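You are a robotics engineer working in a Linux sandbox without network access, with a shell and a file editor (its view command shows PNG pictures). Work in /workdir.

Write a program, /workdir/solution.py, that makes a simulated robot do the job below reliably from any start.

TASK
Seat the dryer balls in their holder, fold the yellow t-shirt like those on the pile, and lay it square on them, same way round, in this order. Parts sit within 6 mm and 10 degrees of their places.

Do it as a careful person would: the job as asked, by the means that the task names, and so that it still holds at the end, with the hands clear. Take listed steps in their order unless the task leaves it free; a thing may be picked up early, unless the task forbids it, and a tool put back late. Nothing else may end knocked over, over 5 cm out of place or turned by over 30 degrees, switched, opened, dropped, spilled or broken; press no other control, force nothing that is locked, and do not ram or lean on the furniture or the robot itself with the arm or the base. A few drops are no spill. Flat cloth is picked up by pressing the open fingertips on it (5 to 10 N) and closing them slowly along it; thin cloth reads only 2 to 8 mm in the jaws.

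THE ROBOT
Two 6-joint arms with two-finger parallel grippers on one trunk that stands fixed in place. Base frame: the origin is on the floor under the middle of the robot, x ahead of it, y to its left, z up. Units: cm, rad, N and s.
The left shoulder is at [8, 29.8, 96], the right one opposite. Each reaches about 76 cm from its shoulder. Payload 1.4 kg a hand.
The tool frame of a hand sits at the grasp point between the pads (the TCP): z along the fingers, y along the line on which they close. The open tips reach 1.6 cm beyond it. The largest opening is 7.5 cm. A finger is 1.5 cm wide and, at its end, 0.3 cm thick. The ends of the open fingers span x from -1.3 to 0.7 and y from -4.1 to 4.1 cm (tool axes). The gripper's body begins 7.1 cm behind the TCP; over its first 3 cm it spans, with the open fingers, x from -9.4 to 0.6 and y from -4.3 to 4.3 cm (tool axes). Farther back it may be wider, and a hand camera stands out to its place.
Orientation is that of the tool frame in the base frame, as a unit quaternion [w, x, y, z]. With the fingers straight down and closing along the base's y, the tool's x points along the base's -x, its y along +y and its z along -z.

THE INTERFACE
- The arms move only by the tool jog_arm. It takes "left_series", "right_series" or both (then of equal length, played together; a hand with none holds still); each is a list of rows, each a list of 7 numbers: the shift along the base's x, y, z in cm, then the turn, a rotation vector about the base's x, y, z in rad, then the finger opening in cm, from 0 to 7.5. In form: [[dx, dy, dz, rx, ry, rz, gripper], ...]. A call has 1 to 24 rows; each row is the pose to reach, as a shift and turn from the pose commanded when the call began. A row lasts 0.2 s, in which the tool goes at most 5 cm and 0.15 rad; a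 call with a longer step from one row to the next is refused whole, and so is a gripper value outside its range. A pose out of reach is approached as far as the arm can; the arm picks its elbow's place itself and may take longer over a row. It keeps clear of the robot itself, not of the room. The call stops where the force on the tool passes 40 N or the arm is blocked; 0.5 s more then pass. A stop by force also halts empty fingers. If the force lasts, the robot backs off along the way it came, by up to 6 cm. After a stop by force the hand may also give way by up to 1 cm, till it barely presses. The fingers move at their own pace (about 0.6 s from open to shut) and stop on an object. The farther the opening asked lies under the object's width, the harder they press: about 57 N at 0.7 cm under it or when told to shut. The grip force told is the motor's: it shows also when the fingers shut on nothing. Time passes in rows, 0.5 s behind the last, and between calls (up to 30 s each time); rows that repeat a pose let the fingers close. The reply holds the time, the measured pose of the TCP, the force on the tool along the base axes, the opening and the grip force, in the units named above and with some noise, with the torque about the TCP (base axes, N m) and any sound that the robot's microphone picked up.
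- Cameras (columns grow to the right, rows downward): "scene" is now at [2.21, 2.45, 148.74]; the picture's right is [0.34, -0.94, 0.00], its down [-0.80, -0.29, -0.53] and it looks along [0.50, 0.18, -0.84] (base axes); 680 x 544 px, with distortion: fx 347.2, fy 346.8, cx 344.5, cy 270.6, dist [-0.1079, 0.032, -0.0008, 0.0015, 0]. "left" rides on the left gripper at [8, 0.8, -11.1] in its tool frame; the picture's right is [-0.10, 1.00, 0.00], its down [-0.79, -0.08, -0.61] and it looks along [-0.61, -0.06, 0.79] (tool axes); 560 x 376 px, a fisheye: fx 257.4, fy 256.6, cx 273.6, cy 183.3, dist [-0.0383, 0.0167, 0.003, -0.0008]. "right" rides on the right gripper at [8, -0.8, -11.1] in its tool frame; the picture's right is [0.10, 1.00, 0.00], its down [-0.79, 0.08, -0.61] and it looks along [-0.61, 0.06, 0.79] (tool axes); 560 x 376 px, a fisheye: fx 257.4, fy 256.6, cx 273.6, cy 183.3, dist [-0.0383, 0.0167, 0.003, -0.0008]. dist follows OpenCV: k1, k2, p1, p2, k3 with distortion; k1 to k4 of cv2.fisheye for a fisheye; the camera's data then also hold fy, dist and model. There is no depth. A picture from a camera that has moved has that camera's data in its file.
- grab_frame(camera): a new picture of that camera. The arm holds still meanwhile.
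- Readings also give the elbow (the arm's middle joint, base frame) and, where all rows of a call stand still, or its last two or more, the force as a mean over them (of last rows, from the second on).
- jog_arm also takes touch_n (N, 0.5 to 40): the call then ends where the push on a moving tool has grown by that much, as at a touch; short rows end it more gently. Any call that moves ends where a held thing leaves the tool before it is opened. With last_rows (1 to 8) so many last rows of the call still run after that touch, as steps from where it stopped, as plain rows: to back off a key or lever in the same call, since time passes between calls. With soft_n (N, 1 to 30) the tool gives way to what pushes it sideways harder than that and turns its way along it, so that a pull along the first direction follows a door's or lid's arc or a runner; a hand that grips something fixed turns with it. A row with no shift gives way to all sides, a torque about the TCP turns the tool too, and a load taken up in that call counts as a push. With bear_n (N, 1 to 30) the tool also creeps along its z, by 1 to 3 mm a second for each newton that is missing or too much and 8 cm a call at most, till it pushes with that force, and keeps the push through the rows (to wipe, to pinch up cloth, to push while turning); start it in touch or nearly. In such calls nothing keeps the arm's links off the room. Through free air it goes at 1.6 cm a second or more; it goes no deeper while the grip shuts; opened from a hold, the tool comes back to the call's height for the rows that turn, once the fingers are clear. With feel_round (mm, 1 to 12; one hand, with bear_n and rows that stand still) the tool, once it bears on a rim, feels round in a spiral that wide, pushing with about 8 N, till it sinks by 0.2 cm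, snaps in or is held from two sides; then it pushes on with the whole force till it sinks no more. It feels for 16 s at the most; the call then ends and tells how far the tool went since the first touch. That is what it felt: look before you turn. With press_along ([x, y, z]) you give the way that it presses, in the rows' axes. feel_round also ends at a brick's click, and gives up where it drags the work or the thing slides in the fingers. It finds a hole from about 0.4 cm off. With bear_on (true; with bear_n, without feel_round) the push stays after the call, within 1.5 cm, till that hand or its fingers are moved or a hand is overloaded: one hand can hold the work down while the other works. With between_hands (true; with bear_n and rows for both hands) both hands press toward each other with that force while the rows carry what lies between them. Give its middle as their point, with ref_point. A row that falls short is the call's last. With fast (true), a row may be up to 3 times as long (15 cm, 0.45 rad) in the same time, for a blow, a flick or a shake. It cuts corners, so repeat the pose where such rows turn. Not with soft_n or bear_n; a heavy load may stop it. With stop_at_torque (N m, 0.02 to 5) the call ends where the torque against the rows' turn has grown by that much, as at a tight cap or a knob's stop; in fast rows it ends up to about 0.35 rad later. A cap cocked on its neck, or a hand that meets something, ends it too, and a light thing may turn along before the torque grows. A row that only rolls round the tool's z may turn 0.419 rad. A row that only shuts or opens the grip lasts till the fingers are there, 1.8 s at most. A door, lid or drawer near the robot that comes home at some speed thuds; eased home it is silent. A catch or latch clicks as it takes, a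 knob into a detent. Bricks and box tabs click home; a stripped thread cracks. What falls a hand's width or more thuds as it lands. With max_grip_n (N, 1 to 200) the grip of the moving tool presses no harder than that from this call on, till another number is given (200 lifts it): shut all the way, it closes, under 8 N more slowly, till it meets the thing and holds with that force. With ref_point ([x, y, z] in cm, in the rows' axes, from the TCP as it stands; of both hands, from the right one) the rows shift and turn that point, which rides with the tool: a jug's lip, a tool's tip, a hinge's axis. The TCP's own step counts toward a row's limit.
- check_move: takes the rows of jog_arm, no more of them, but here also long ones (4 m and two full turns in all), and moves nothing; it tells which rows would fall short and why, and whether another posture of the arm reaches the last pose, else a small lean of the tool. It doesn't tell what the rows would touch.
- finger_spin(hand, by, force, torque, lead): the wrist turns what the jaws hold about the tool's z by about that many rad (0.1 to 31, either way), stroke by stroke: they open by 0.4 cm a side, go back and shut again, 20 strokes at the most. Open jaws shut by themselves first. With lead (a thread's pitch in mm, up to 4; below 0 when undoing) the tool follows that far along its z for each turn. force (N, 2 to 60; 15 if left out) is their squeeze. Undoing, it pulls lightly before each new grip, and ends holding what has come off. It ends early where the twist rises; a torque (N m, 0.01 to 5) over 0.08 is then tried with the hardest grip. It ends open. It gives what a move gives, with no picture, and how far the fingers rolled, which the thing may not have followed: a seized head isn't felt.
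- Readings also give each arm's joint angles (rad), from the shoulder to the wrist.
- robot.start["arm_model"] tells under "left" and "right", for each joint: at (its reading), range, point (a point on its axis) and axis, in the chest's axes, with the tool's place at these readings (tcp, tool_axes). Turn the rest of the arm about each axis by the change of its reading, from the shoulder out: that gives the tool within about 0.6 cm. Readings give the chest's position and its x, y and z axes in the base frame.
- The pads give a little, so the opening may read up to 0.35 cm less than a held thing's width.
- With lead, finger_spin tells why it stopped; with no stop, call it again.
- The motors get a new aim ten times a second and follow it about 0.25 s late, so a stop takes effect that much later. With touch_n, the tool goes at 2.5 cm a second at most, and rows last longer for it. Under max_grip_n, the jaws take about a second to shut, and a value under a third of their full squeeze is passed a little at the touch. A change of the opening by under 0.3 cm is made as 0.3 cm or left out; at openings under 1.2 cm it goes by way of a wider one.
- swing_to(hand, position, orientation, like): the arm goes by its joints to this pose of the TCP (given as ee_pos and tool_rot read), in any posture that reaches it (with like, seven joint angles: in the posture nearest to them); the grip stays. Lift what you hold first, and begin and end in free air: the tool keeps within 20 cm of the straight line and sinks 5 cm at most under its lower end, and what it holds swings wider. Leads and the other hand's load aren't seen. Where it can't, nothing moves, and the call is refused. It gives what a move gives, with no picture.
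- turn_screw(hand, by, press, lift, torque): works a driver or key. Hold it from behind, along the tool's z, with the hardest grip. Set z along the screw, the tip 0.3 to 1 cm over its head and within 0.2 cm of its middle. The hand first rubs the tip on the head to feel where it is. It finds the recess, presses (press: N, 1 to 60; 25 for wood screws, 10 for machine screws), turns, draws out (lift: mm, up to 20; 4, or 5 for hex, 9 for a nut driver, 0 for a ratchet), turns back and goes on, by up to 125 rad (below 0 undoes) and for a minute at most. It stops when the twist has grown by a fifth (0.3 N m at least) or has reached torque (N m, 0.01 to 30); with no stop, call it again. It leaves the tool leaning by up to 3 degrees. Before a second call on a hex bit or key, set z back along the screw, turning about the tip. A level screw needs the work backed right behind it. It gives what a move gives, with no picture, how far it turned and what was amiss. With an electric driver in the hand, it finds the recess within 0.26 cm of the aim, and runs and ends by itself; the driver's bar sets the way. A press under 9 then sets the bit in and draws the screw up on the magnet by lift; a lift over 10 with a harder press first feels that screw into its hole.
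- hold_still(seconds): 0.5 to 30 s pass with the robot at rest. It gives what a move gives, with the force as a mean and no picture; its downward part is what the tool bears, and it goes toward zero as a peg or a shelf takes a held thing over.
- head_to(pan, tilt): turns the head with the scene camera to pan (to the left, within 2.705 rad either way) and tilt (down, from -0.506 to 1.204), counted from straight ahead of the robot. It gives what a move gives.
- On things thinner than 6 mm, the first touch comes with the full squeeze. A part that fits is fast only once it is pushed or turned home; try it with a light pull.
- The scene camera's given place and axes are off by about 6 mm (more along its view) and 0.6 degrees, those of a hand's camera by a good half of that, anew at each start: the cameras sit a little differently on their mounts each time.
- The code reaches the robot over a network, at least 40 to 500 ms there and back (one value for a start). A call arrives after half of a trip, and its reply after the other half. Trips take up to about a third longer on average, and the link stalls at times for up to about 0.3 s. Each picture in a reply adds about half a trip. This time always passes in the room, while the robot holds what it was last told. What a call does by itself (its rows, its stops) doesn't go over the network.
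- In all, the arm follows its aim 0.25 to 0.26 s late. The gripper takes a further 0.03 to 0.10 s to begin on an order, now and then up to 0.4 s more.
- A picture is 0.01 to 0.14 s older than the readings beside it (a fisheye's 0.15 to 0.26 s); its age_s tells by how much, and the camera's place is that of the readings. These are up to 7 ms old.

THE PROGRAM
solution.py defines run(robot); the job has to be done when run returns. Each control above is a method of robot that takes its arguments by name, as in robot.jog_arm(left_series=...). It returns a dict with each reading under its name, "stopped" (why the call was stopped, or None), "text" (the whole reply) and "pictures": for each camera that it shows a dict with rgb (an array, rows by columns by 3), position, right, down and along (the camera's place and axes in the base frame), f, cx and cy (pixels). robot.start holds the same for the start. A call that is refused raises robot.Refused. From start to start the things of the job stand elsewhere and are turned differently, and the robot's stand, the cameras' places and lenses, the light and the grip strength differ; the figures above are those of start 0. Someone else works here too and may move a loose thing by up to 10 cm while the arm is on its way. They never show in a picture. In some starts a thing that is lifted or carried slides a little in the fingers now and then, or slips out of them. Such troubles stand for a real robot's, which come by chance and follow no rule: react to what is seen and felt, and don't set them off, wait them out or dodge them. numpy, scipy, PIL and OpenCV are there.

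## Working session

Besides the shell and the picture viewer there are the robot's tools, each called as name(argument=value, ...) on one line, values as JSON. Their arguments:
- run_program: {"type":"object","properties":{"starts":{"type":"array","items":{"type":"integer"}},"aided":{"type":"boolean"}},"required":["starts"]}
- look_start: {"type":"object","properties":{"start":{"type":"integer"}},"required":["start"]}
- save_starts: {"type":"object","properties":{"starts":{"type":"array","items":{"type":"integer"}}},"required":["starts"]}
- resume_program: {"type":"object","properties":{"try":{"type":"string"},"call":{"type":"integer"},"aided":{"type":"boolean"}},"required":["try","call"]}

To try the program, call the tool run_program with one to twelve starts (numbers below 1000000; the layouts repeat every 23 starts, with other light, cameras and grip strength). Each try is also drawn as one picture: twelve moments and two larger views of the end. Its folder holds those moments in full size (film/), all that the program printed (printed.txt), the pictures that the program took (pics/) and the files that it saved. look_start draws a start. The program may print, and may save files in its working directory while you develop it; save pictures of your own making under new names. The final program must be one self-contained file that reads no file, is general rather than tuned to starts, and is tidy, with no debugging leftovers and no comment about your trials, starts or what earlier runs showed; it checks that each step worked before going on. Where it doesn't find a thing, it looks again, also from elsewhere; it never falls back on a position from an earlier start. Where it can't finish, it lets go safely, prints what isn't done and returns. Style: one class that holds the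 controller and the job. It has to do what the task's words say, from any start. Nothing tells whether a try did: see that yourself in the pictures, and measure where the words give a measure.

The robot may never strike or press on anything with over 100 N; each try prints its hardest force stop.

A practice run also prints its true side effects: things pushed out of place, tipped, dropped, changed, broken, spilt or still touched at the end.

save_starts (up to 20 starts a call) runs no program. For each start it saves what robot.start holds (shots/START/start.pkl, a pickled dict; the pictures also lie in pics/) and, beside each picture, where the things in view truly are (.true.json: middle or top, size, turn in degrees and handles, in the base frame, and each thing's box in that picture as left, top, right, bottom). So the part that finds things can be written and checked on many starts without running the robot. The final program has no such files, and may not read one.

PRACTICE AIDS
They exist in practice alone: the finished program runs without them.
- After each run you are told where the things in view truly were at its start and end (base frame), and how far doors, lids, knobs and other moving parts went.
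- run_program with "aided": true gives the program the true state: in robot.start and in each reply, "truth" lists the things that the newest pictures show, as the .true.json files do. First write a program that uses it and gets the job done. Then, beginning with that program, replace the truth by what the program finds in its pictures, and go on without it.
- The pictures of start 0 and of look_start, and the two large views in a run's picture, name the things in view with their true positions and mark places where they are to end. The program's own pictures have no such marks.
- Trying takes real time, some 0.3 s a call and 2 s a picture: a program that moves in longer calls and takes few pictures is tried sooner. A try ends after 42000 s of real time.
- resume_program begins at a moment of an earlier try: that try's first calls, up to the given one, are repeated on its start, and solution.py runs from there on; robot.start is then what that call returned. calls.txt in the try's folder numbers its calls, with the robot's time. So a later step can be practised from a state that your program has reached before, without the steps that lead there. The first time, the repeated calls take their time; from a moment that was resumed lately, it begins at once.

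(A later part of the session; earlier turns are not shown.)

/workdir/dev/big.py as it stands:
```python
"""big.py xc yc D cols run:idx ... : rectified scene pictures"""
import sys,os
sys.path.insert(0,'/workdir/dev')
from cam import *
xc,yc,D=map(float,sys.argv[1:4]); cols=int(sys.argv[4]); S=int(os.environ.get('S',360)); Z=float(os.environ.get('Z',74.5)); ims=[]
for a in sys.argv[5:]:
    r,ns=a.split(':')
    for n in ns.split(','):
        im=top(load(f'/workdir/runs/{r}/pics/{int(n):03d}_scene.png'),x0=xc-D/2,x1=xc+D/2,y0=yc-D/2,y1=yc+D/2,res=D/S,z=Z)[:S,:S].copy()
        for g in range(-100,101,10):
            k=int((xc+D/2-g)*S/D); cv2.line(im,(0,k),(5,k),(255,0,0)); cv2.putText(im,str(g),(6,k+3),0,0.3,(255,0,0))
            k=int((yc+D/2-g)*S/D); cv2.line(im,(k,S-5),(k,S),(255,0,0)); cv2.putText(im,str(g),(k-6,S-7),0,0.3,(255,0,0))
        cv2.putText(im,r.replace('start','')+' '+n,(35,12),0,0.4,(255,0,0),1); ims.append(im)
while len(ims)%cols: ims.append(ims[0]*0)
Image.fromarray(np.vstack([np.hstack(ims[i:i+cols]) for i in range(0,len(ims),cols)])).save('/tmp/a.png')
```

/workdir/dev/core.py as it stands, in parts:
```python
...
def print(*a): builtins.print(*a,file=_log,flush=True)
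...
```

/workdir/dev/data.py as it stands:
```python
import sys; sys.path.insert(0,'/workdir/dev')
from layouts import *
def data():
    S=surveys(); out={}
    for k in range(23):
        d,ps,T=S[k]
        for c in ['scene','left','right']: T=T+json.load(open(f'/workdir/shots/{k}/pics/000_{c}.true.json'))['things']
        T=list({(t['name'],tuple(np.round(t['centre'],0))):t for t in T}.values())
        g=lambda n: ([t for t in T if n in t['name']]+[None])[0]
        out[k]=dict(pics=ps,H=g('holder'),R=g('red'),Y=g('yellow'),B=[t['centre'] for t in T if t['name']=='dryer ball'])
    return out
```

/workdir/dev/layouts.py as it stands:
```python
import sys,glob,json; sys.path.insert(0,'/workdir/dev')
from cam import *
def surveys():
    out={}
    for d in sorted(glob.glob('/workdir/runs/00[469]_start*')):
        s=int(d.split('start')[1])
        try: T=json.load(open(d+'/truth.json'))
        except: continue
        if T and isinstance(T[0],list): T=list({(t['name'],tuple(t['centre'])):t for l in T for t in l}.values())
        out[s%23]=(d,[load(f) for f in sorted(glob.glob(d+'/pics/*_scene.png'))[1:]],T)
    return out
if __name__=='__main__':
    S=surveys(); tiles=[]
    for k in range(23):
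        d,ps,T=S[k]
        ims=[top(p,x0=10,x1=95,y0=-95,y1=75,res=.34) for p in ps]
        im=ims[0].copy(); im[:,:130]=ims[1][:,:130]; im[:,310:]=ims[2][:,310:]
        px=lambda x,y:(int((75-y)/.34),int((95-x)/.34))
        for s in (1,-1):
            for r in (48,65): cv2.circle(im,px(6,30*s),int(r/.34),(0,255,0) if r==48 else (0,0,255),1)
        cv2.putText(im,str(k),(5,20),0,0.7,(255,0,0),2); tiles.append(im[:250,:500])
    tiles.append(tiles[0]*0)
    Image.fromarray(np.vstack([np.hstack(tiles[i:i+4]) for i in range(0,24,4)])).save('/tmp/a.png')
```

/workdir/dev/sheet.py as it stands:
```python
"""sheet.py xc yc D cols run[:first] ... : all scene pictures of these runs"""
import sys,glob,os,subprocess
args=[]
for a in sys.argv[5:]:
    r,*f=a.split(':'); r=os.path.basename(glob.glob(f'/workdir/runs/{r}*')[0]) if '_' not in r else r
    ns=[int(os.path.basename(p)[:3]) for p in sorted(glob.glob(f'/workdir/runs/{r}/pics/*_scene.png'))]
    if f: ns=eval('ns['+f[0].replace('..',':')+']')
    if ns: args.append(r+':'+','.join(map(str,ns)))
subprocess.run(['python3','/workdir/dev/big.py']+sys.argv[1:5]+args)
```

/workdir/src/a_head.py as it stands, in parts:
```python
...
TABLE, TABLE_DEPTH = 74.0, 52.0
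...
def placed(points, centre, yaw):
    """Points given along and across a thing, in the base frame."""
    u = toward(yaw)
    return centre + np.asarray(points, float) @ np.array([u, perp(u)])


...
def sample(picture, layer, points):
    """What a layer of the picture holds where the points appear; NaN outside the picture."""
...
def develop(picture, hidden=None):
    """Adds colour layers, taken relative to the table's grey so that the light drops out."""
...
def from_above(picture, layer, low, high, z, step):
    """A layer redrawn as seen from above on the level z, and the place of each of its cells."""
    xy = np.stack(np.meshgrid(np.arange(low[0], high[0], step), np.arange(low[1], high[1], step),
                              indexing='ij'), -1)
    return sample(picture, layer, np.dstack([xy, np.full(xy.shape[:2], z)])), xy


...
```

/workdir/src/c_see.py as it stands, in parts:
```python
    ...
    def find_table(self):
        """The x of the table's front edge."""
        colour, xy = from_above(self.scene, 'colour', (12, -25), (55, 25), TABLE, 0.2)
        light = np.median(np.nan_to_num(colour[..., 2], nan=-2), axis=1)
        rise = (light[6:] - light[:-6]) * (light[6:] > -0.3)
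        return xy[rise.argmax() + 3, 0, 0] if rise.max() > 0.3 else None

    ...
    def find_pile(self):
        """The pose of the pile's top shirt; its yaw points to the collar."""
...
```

View /tmp/layouts.png

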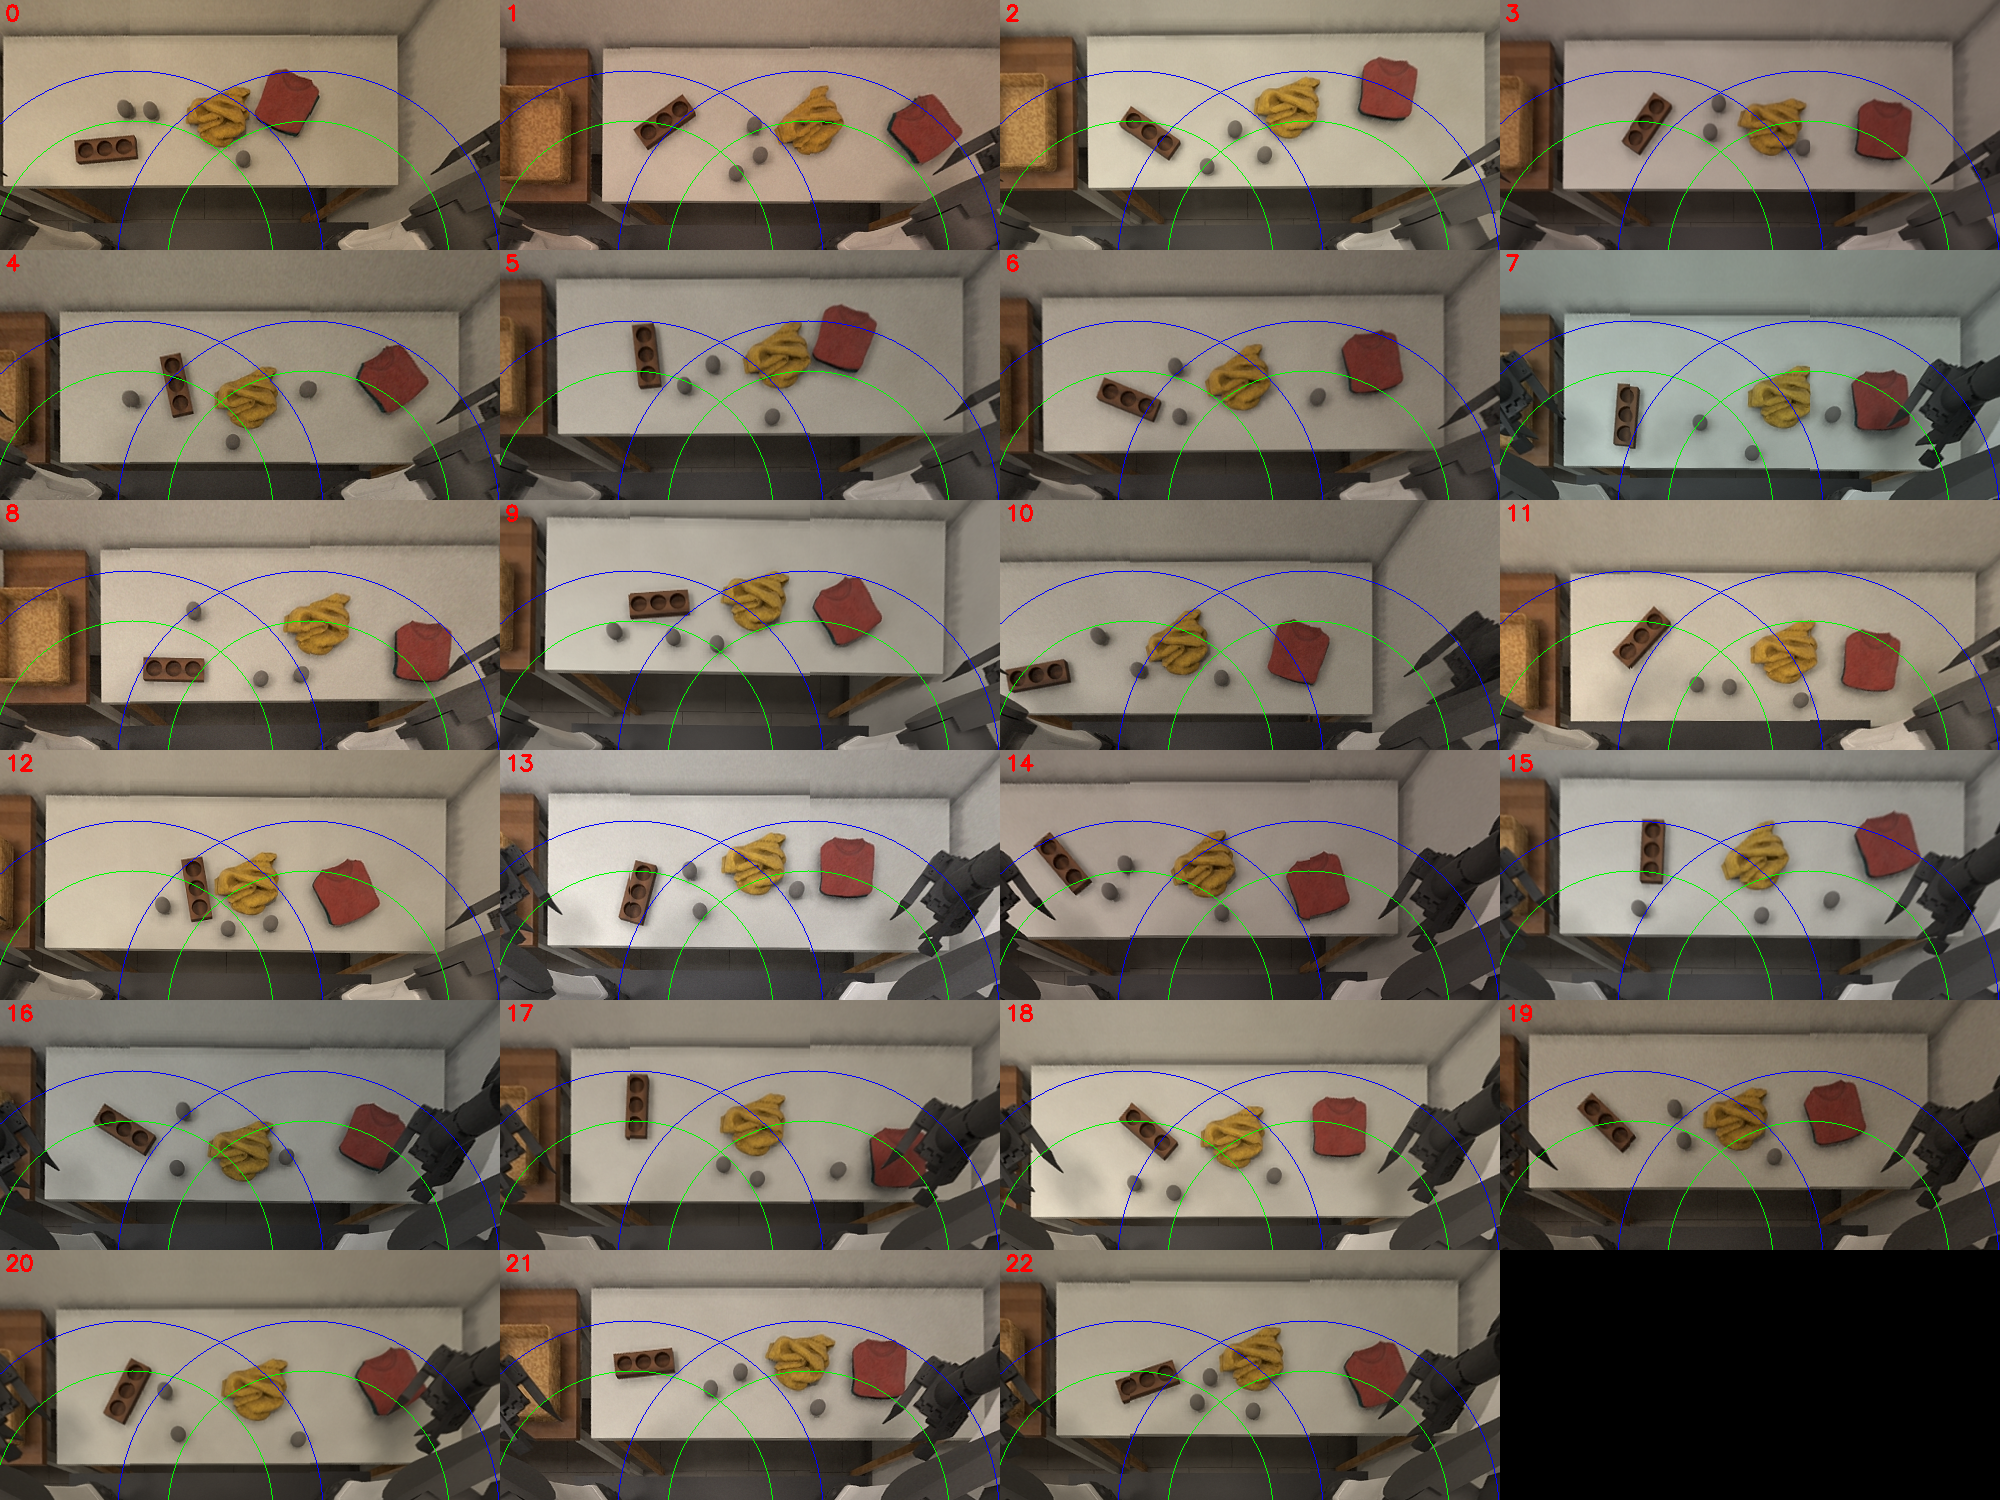

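View /tmp/a.png

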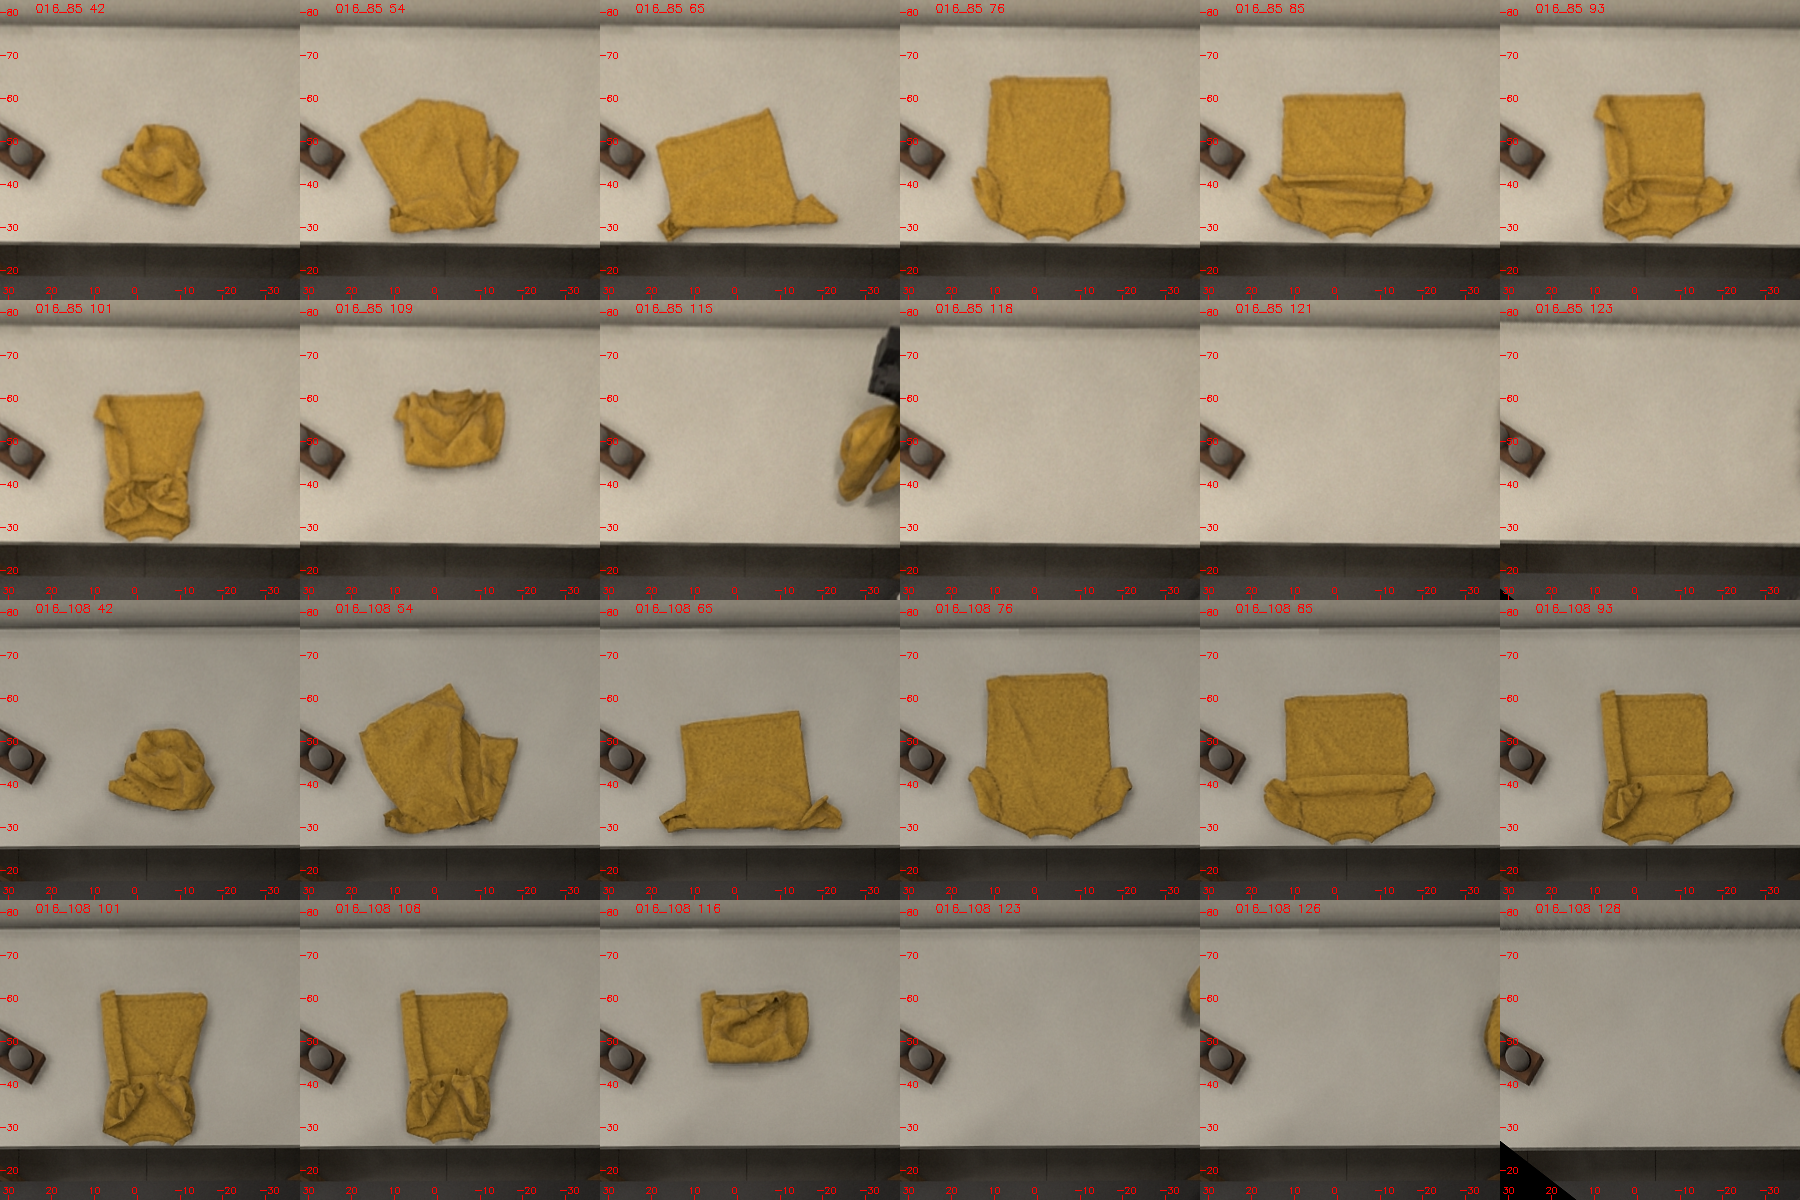

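```bash
cd /workdir; S=300 python3 dev/sheet.py 48 -3 56 6 018_start85:-5.. 020_start85:-1.. 015_start85:-9..-3; cp /tmp/a.png /tmp/b.png; S=300 python3 dev/sheet.py 50 -36 60 6 021_start85:-6.. 022_start85:-6..; for r in 018 020 021; do cut -c1-230 runs/${r}_start85/log.txt; done
```

```text
LOOK flat 132.7 1 area 1095 {'centre': [47.5, -4.3, 74.4], 'top_z': 76.1, 'own_corners': [[66.2, 10.7, 75.1], [68.0, -16.8, 74.8], [39.2, -26.2, 75.3], [36.2, 15.6, 74.3]], 'lies_open': 0.97, 'neck': [30.0, -5.8, 74.2]}
  frame [66.2 -3.3] -178 W 27.7 L 37.3 fill 1.0
  edges [(2, -13.6, 13.8), (10, -13.9, 13.8), (18, -14.0, 14.5), (26, -19.9, 21.0), (32, -14.2, 15.8)]
  sleeve left [28.3 19.5]
  style [(2, 0)] gap 99
  offset left [0.7 0. ] n 138 cost 0.18
  closed left 139.0 [38.  14.5 74.2] want [37.9 15.2] [-0.5, -0.4, 5.8] 0.26
LOOK l1 146.8 100 area 903 {'centre': [47.6, -5.9, 74.5], 'top_z': 76.7, 'own_corners': [[66.8, 5.8, 75.5], [67.9, -16.7, 74.9], [39.2, -26.2, 75.2], [37.8, -5.1, 76.7]], 'lies_open': 0.8, 'neck': [30.1, -5.4, 74.2]}
  frame [66.2 -3.4] -179 W 27.7 L 37.2 fill 1.01
  edges [(2, -10.7, 13.5), (10, -9.8, 13.8), (18, -9.0, 14.4), (26, -8.7, 21.5), (32, -8.6, 16.2)]
  corner [0.5 9.7]
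  style [(-45, 43)] gap 99
  offset left [ 1.4 -1.8] n 114 cost 0.45
  closed left 154.5 [67.9  3.8 74.9] want [67.   4.4] [1.1, 0.9, 2.8] 0.22
LOOK l2 162.9 201 area 887 {'centre': [48.4, -5.8, 74.5], 'top_z': 76.5, 'own_corners': [[67.3, 1.8, 75.5], [68.6, -16.5, 74.9], [39.8, -26.0, 75.4], [38.8, -4.9, 76.5]], 'lies_open': 0.78, 'neck': [30.6, -5.0, 74.2]}
  frame [66.9 -3.3] 180 W 27.7 L 37.3 fill 1.03
  edges [(2, -8.3, 13.5), (10, -9.1, 13.9), (18, -8.7, 14.7), (26, -8.3, 21.9), (32, -8.3, 16.3)]
  corner [ 0.4 12.3]
  style [(45, 43)] gap 99
  offset right [1.1 3. ] n 113 cost 0.61
  closed right 170.1 [ 69.6 -14.3  76.1] want [ 68.  -14.9] [-1.2, 0.1, 3.2] 0.32
LOOK r1 177.9 297 area 818 {'centre': [49.6, -5.7, 74.6], 'top_z': 76.4, 'own_corners': [[68.5, 3.2, 75.5], [66.0, -6.2, 75.8], [42.8, -26.2, 75.3], [40.0, -5.6, 76.4]], 'lies_open': 0.73, 'neck': [31.9, -5.9, 74.2]}
  sleeve right [24.9 20.9]
  style [(0, 0)] gap 99
  offset right [1.7 0.1] n 121 cost 0.16
  closed right 183.6 [ 43.8 -23.7  74.2] want [ 43.7 -24.1] [-0.2, 0.3, 4.6] 0.24
LOOK r2 191.7 396 area 673 {'centre': [49.7, -4.1, 74.7], 'top_z': 77.4, 'own_corners': [[68.4, 3.2, 75.5], [65.5, -6.1, 75.3], [44.1, -6.3, 76.6], [40.1, -5.9, 75.8]], 'lies_open': 0.6, 'neck': [32.1, -6.3, 74.2]}
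  frame [67.9 -3.5] -177 W 20.0 L 37.0 fill 0.96
  edges [(2, -9.6, 7.6), (10, -10.0, 10.2), (18, -9.6, 9.4), (26, -9.3, 8.8), (32, -9.2, 8.1)]
LOOK strip 191.9 2 area 673 {'centre': [49.7, -4.1, 74.7], 'top_z': 77.4, 'own_corners': [[68.4, 3.2, 75.5], [65.5, -6.1, 75.3], [44.1, -6.3, 76.6], [40.1, -5.9, 75.8]], 'lies_open': 0.6, 'neck': [32.1, -6.3, 74.2]}
  frame [68.  -3.5] -177 W 19.9 L 37.0 fill 0.96
  edges [(2, -9.6, 7.6), (10, -10.1, 10.2), (18, -9.7, 9.4), (26, -9.3, 8.8), (32, -9.2, 8.1)]
left 34.66820824999048 28.974808248071398 16.656559516302615
right 35.89541744575854 28.974808248071398 17.883768712070676
  style [(-80, 28), (80, 36)] gap 18.3
  closed left 199.6 [34.8  0.7 74.7] want [33.6  1.8] [-1.3, 0.7, 7.1] 0.24
  closed right 199.6 [36.6 -9.2 75.8] want [ 33.8 -10.6] [-0.9, -2.5, 12.4] 0.48
  held [(array([24.8,  1.2, 81.7]), 0.24, [0.7, -0.8, 0.1]), (array([ 25.1, -11.1,  81.9]), 0.44, [1.4, 1.3, -0.7])]
LOOK pulled 201.3 110 area 415 {'centre': [38.1, -4.8, 75.7], 'top_z': 82.4, 'own_corners': [[56.8, 2.0, 75.5], [53.7, -7.1, 75.3], [32.9, -7.5, 76.4], [29.0, -6.4, 77.3]], 'lies_open': 0.55, 'neck': [23.0, -7.2, 80.2]}
  hem 11.446906199920557 10.963159514383534
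LOOK half 211.2 246 area 354 {'centre': [49.8, -4.2, 75.1], 'top_z': 77.4, 'own_corners': [[57.0, 3.3, 75.0], [53.6, -6.9, 75.2], [50.2, -5.0, 74.4], [52.1, -5.9, 75.4]], 'lies_open': 0.33, 'neck': [60.2, -4.2, 74.2]}
  packet [50.2 -4.6] 5.0 22.2 19.3
LOOK half 211.3 2 area 353 {'centre': [49.8, -4.2, 75.1], 'top_z': 77.4, 'own_corners': [[57.0, 3.3, 75.0], [53.6, -6.9, 75.2], [50.2, -5.0, 74.4], [52.1, -5.9, 75.4]], 'lies_open': 0.33, 'neck': [60.2, -4.2, 74.2]}
  packet [50.2 -4.6] 5.0 22.2 19.3
  trail [ 79.6 -57.2] 0.4455461596711814 74.00794057887866 62.19073393166717
  style [(-34, 0)] gap 99
  closed right 219.2 [ 45.4 -13.6  74.9] want [ 44.8 -14.1] [0.5, -0.8, 7.1] 0.68
  held [(array([ 62.6, -37.8,  90.1]), 0.6, [-1.5, -0.1, -1.1])]
LOOK drag 223.1 152 area 397 {'centre': [60.3, -34.0, 78.8], 'top_z': 90.2, 'own_corners': [[60.3, -25.7, 74.9], [65.3, -33.6, 77.0], [61.6, -36.1, 77.3], [63.4, -34.0, 78.2]], 'lies_open': 0.23, 'neck': [68.1, -29.1, 74.2]}
    [('red ', [47.6, -49.7, 77.0], -115.0), ('teal', [47.5, -50.7, 75.0], -118.0)]
  held [(array([ 65.4, -46.5,  90.6]), 0.4, [-1.1, 0.5, 0.1])]
LOOK drag 225.5 192 area 392 {'centre': [63.9, -41.5, 79.1], 'top_z': 90.5, 'own_corners': [[65.7, -33.3, 74.9], [68.9, -41.7, 77.5], [64.8, -43.5, 77.9], [66.9, -41.5, 78.6]], 'lies_open': 0.22, 'neck': [72.6, -38.6, 74.4]}
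    [('red ', [47.6, -49.7, 77.0], -115.0), ('teal', [47.5, -50.7, 75.0], -118.0)]
  held [(array([ 60.5, -51.1,  90.3]), 0.38, [3.7, -1.0, -0.3])]
LOOK drag 227.5 237 area 304 {'centre': [61.6, -45.2, 79.0], 'top_z': 90.2, 'own_corners': [[67.2, -38.6, 74.9], [65.8, -47.7, 77.4], [61.4, -47.4, 77.5], [64.3, -46.3, 78.6]], 'lies_open': 0.23, 'neck': [70.6, -46.6, 74.4]}
    [('red ', [47.6, -49.7, 77.0], -115.0), ('teal', [47.5, -50.7, 75.0], -118.0)]
  held [(array([ 45.2, -51. ,  85.8]), 0.34, [1.1, 0.6, 0.2])]
LOOK drag 230.2 303 area 254 {'centre': [53.6, -46.0, 79.1], 'top_z': 86.7, 'own_corners': [[63.6, -44.7, 74.9], [55.6, -50.4, 79.2], [53.5, -46.4, 79.1], [55.5, -48.6, 80.1]], 'lies_open': 0.28, 'neck': [59.6, -52.7, 75.3]}
    [('red ', [47.6, -49.7, 77.0], -115.0), ('teal', [47.5, -50.7, 75.0], -118.0)]
LOOK drag 235.7 391 area 376 {'centre': [48.9, -47.3, 78.6], 'top_z': 81.3, 'own_corners': [[59.9, -45.4, 76.8], [50.7, -51.5, 78.9], [48.8, -47.8, 78.5], [50.6, -49.8, 79.7]], 'lies_open': 0.31, 'neck': [57.2, -53.4, 77.8]}
    [('red ', [47.6, -49.7, 77.0], -115.0), ('teal', [47.5, -50.7, 75.0], -118.0)]
```

View /tmp/b.png

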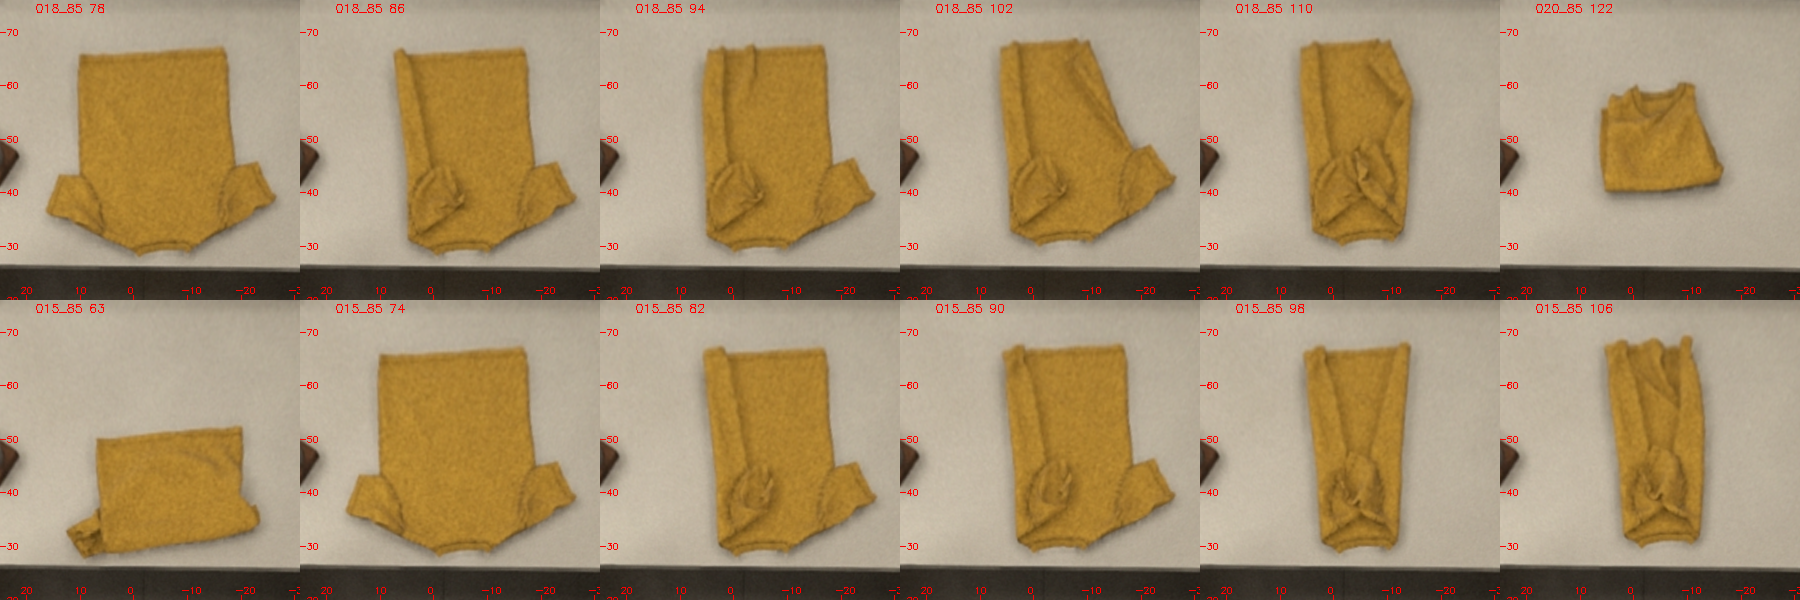

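View /tmp/a.png

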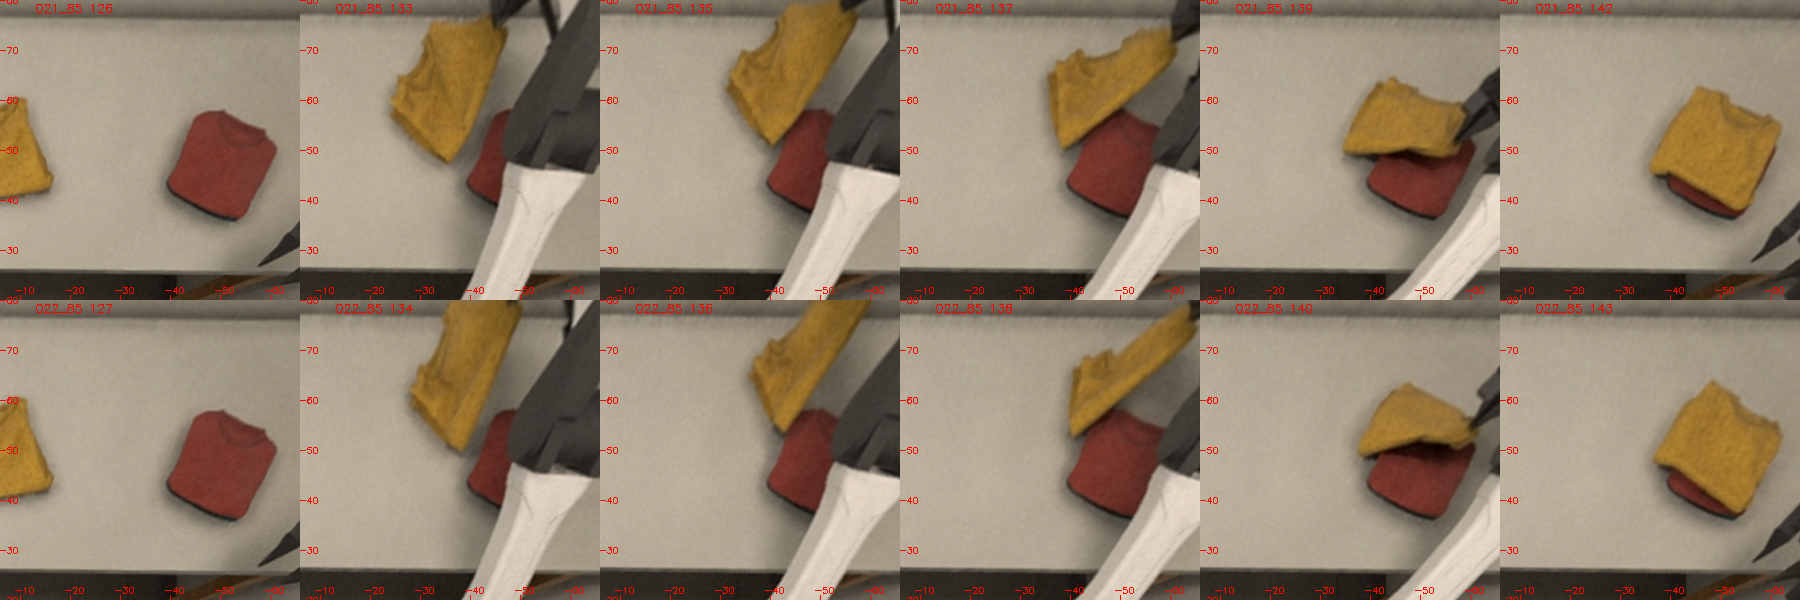

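```bash
cd /workdir; cat > /tmp/t1.py <<'E'
import sys,time; sys.path.insert(0,'/workdir/dev')
from data import data,load,glob
exec(open('/workdir/src/a_head.py').read()+'class J:\n'+open('/workdir/src/c_see.py').read())
D=data(); j=J(); T=[]
g=np.arange(-13,13,.1); L=np.stack(np.meshgrid(-g,-g,indexing='ij'),-1)
for k in range(23):
    d=D[k]; j.scene=develop(d['pics'][0]); j.scene['f3']=j.scene['rgb'].astype(np.float32); j.edge=j.find_table(); P=j.find_pile()
    if k==0: P.yaw=d['R']['yaw']+90
    xy=placed(L,P.centre,P.yaw); T.append(np.nan_to_num(sample(j.scene,'f3',np.dstack([xy,np.full(xy.shape[:2],77.6)]))))
    print(k,round(j.edge,1),P.centre,round(P.yaw),round(P.score,2),d['R'] and (P.centre-d['R']['centre'][:2],round(P.yaw-d['R']['yaw']-90,1),d['R'].get('size')))
T.append(np.mean(T,0))
from PIL import Image
Image.fromarray(np.clip(np.vstack([np.hstack(T[i:i+6]) for i in range(0,24,6)])*1.5,0,255).astype(np.uint8)).save('/tmp/a.png')
E
python3 /tmp/t1.py
```

```text
0 31.8 [ 58.3 -20.8] -23 0.59 (array([-0.7,  1.2]), 0.0, [18.0, 19.9, 2.0])
1 26.4 [ 49.3 -67.1] 38 0.73 (array([-0.5, -0. ]), np.float64(0.2), [18.0, 19.9, 2.0])
2 31.2 [ 62.5 -54.7] -7 0.75 None
3 30.4 [ 49.3 -53.7] -4 0.6 (array([-1.9,  0.9]), np.float64(1.5), [18.0, 19.9, 2.0])
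4 22.8 [ 49.8 -55.6] 38 0.62 (array([0.4, 0.3]), np.float64(1.2), [18.0, 19.9, 2.0])
5 32.4 [ 63.3 -40.2] -17 0.79 None
6 26.8 [ 54.9 -49.6] 11 0.79 (array([0.2, 0.3]), np.float64(1.2), [18.0, 19.9, 2.0])
7 20.8 [ 42.7 -53.4] 4 0.71 (array([-1.4, -1.4]), np.float64(0.5), [18.0, 19.9, 2.0])
8 26.4 [ 41.5 -66.1] -2 0.8 (array([-0.2,  1. ]), np.float64(2.8), [18.0, 19.9, 2.0])
9 36.2 [ 55.  -41.2] 30 0.72 None
10 22.2 [ 42.1 -25.3] -16 0.83 (array([ 0.3, -0.4]), np.float64(0.2), [18.0, 19.9, 2.0])
11 20.2 [ 38.7 -48.2] -7 0.77 (array([0.7, 0.7]), np.float64(0.2), [18.0, 19.9, 2.0])
12 27.0 [ 45.2 -40.8] 25 0.81 (array([-0.2, -0.5]), np.float64(0.8), [18.0, 19.9, 2.0])
13 27.8 [ 54. -41.] -1 0.85 (array([ 0.5, -1.3]), np.float64(1.2), [18.0, 19.9, 2.0])
14 31.6 [ 47.  -31.8] 17 0.88 (array([-0.1,  0.8]), np.float64(1.2), [18.0, 19.9, 2.0])
15 31.8 [ 60.8 -54.9] 18 0.73 None
16 26.6 [ 46.7 -49.5] -25 0.68 (array([-0.9,  0.2]), np.float64(0.2), [18.0, 19.9, 2.0])
17 26.4 [ 39.3 -58.3] 3 0.68 (array([-0.8,  0.7]), np.float64(1.0), [18.0, 19.9, 2.0])
18 21.2 [ 50.  -39.2] 2 0.78 (array([-0.9,  0.1]), np.float64(1.5), [18.0, 19.9, 2.0])
19 31.0 [ 54.4 -37.5] 16 0.75 (array([-0.9,  0.3]), np.float64(1.5), [18.0, 19.9, 2.0])
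20 22.2 [ 48.4 -55.3] 27 0.62 (array([ 0.6, -0.2]), np.float64(0.0), [18.0, 19.9, 2.0])
21 30.8 [ 52.8 -52.2] -1 0.73 (array([-1.3,  0.5]), np.float64(2.2), [18.0, 19.9, 2.0])
22 32.0 [ 50.4 -50.8] 22 0.66 (array([0. , 0.9]), np.float64(0.5), [18.0, 19.9, 2.0])
```

View /tmp/a.png

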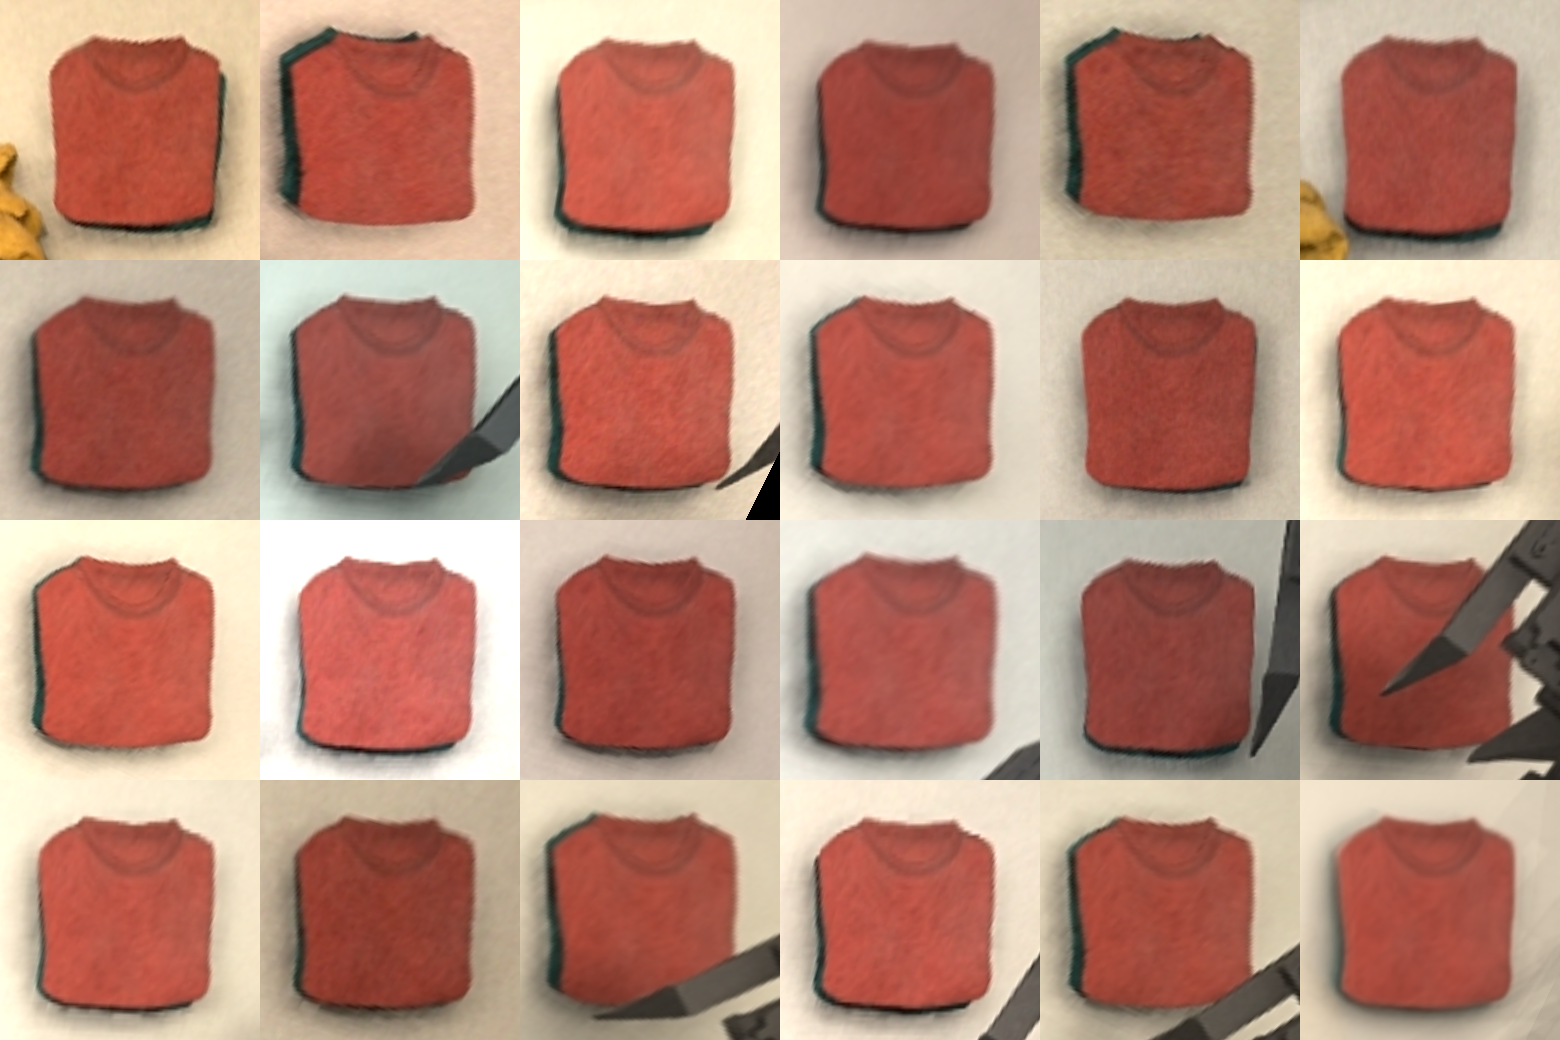

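```bash
cd /workdir; cat > /tmp/t1.py <<'E'
import sys,time; sys.path.insert(0,'/workdir/dev')
from data import data,load,glob
exec(open('/workdir/src/a_head.py').read()+'class J:\n'+open('/workdir/src/c_see.py').read())
D=data(); j=J(); T=[]; G=[]
g=np.arange(-13,13.01,.1); L=np.stack(np.meshgrid(g,g,indexing='ij'),-1)
for k in range(1,23):
    if k in (7,17,20,22): continue
    d=D[k]; j.scene=develop(d['pics'][0]); j.edge=j.find_table(); P=j.find_pile()
    xy=placed(L,P.centre,P.yaw); X=np.dstack([xy,np.full(xy.shape[:2],77.0)]); T.append(np.nan_to_num(sample(j.scene,'red',X))); G.append(sample(j.scene,'colour',X))
T=np.mean(T,0); T=(T+T[:,::-1])/2; G=np.nanmean(G,0)
for b in (0,2,3,4,4.6,5.2,6,7,7.5,8,8.4,8.7):
    col=T[:,int(round(130+b*10))]; a=g[col>.5]; print(b,a.min().round(1) if len(a) else None,a.max().round(1) if len(a) else None)
for a in (6,5,4,2,0,-3,-6,-7,-8):
    col=T[int(round(130+a*10))]; print('a',a,g[col>.5].max().round(1))
np.set_printoptions(precision=2)
print((G[130:225:5,130:190:6,2]+G[130:225:5,130:190:6,0]))
colour,xy=from_above(develop(D[13]['pics'][0]),'colour',(12,-25),(55,25),TABLE,.2)
print(np.median(np.nan_to_num(colour[...,2],nan=-2),axis=1)[::5])
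E
python3 /tmp/t1.py
```

```text
0 -9.6 8.9
2 -9.5 9.0
3 -9.4 9.1
4 -9.3 9.3
4.6 -9.2 9.2
5.2 -9.1 8.8
6 -9.0 8.3
7 -8.7 7.9
7.5 -8.5 7.5
8 -8.0 7.2
8.4 -1.0 6.7
8.7 2.2 6.0
a 6 8.7
a 5 8.7
a 4 8.7
a 2 8.6
a 0 8.5
a -3 8.2
a -6 8.3
a -7 8.3
a -8 8.0
[[-0.31 -0.3  -0.29 -0.3  -0.3  -0.29 -0.3  -0.29 -0.3  -0.29]
 [-0.3  -0.3  -0.31 -0.31 -0.31 -0.3  -0.3  -0.29 -0.29 -0.29]
 [-0.29 -0.31 -0.32 -0.32 -0.3  -0.3  -0.3  -0.3  -0.28 -0.28]
 [-0.29 -0.31 -0.31 -0.32 -0.32 -0.31 -0.3  -0.29 -0.29 -0.28]
 [-0.29 -0.3  -0.3  -0.33 -0.34 -0.32 -0.3  -0.28 -0.29 -0.3 ]
 [-0.3  -0.3  -0.3  -0.33 -0.34 -0.32 -0.3  -0.29 -0.3  -0.29]
 [-0.3  -0.3  -0.31 -0.32 -0.34 -0.32 -0.31 -0.3  -0.3  -0.28]
 [-0.34 -0.34 -0.32 -0.32 -0.32 -0.32 -0.31 -0.29 -0.28 -0.26]
 [-0.41 -0.41 -0.37 -0.33 -0.32 -0.31 -0.31 -0.29 -0.27 -0.26]
 [-0.42 -0.43 -0.43 -0.38 -0.33 -0.31 -0.31 -0.29 -0.27 -0.26]
 [-0.39 -0.41 -0.44 -0.43 -0.37 -0.32 -0.31 -0.29 -0.26 -0.26]
 [-0.34 -0.37 -0.41 -0.42 -0.41 -0.36 -0.31 -0.29 -0.26 -0.25]
 [-0.32 -0.34 -0.36 -0.4  -0.42 -0.4  -0.33 -0.29 -0.25 -0.26]
 [-0.35 -0.34 -0.36 -0.38 -0.4  -0.42 -0.38 -0.3  -0.26 -0.28]
 [-0.39 -0.38 -0.39 -0.37 -0.38 -0.4  -0.4  -0.34 -0.28 -0.29]
 [-0.44 -0.44 -0.43 -0.39 -0.4  -0.4  -0.41 -0.38 -0.32 -0.3 ]
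 [-0.46 -0.46 -0.45 -0.43 -0.44 -0.43 -0.4  -0.39 -0.35 -0.33]
 [-0.45 -0.45 -0.43 -0.43 -0.44 -0.44 -0.4  -0.4  -0.41 -0.42]
 [-0.35 -0.39 -0.39 -0.4  -0.41 -0.41 -0.41 -0.42 -0.44 -0.34]]
[-0.94 -0.92 -0.9  -0.9  -0.88 -0.88 -0.88 -0.88 -0.91 -1.05 -1.1  -1.19 -1.19 -1.19 -1.19 -1.19 -0.44  0.05  0.04  0.04  0.05  0.05  0.05  0.05  0.06  0.06  0.06  0.06
  0.07  0.07  0.07  0.07  0.06  0.06  0.07  0.04  0.   -0.05 -0.12 -0.17 -0.24 -0.31 -0.31]
```

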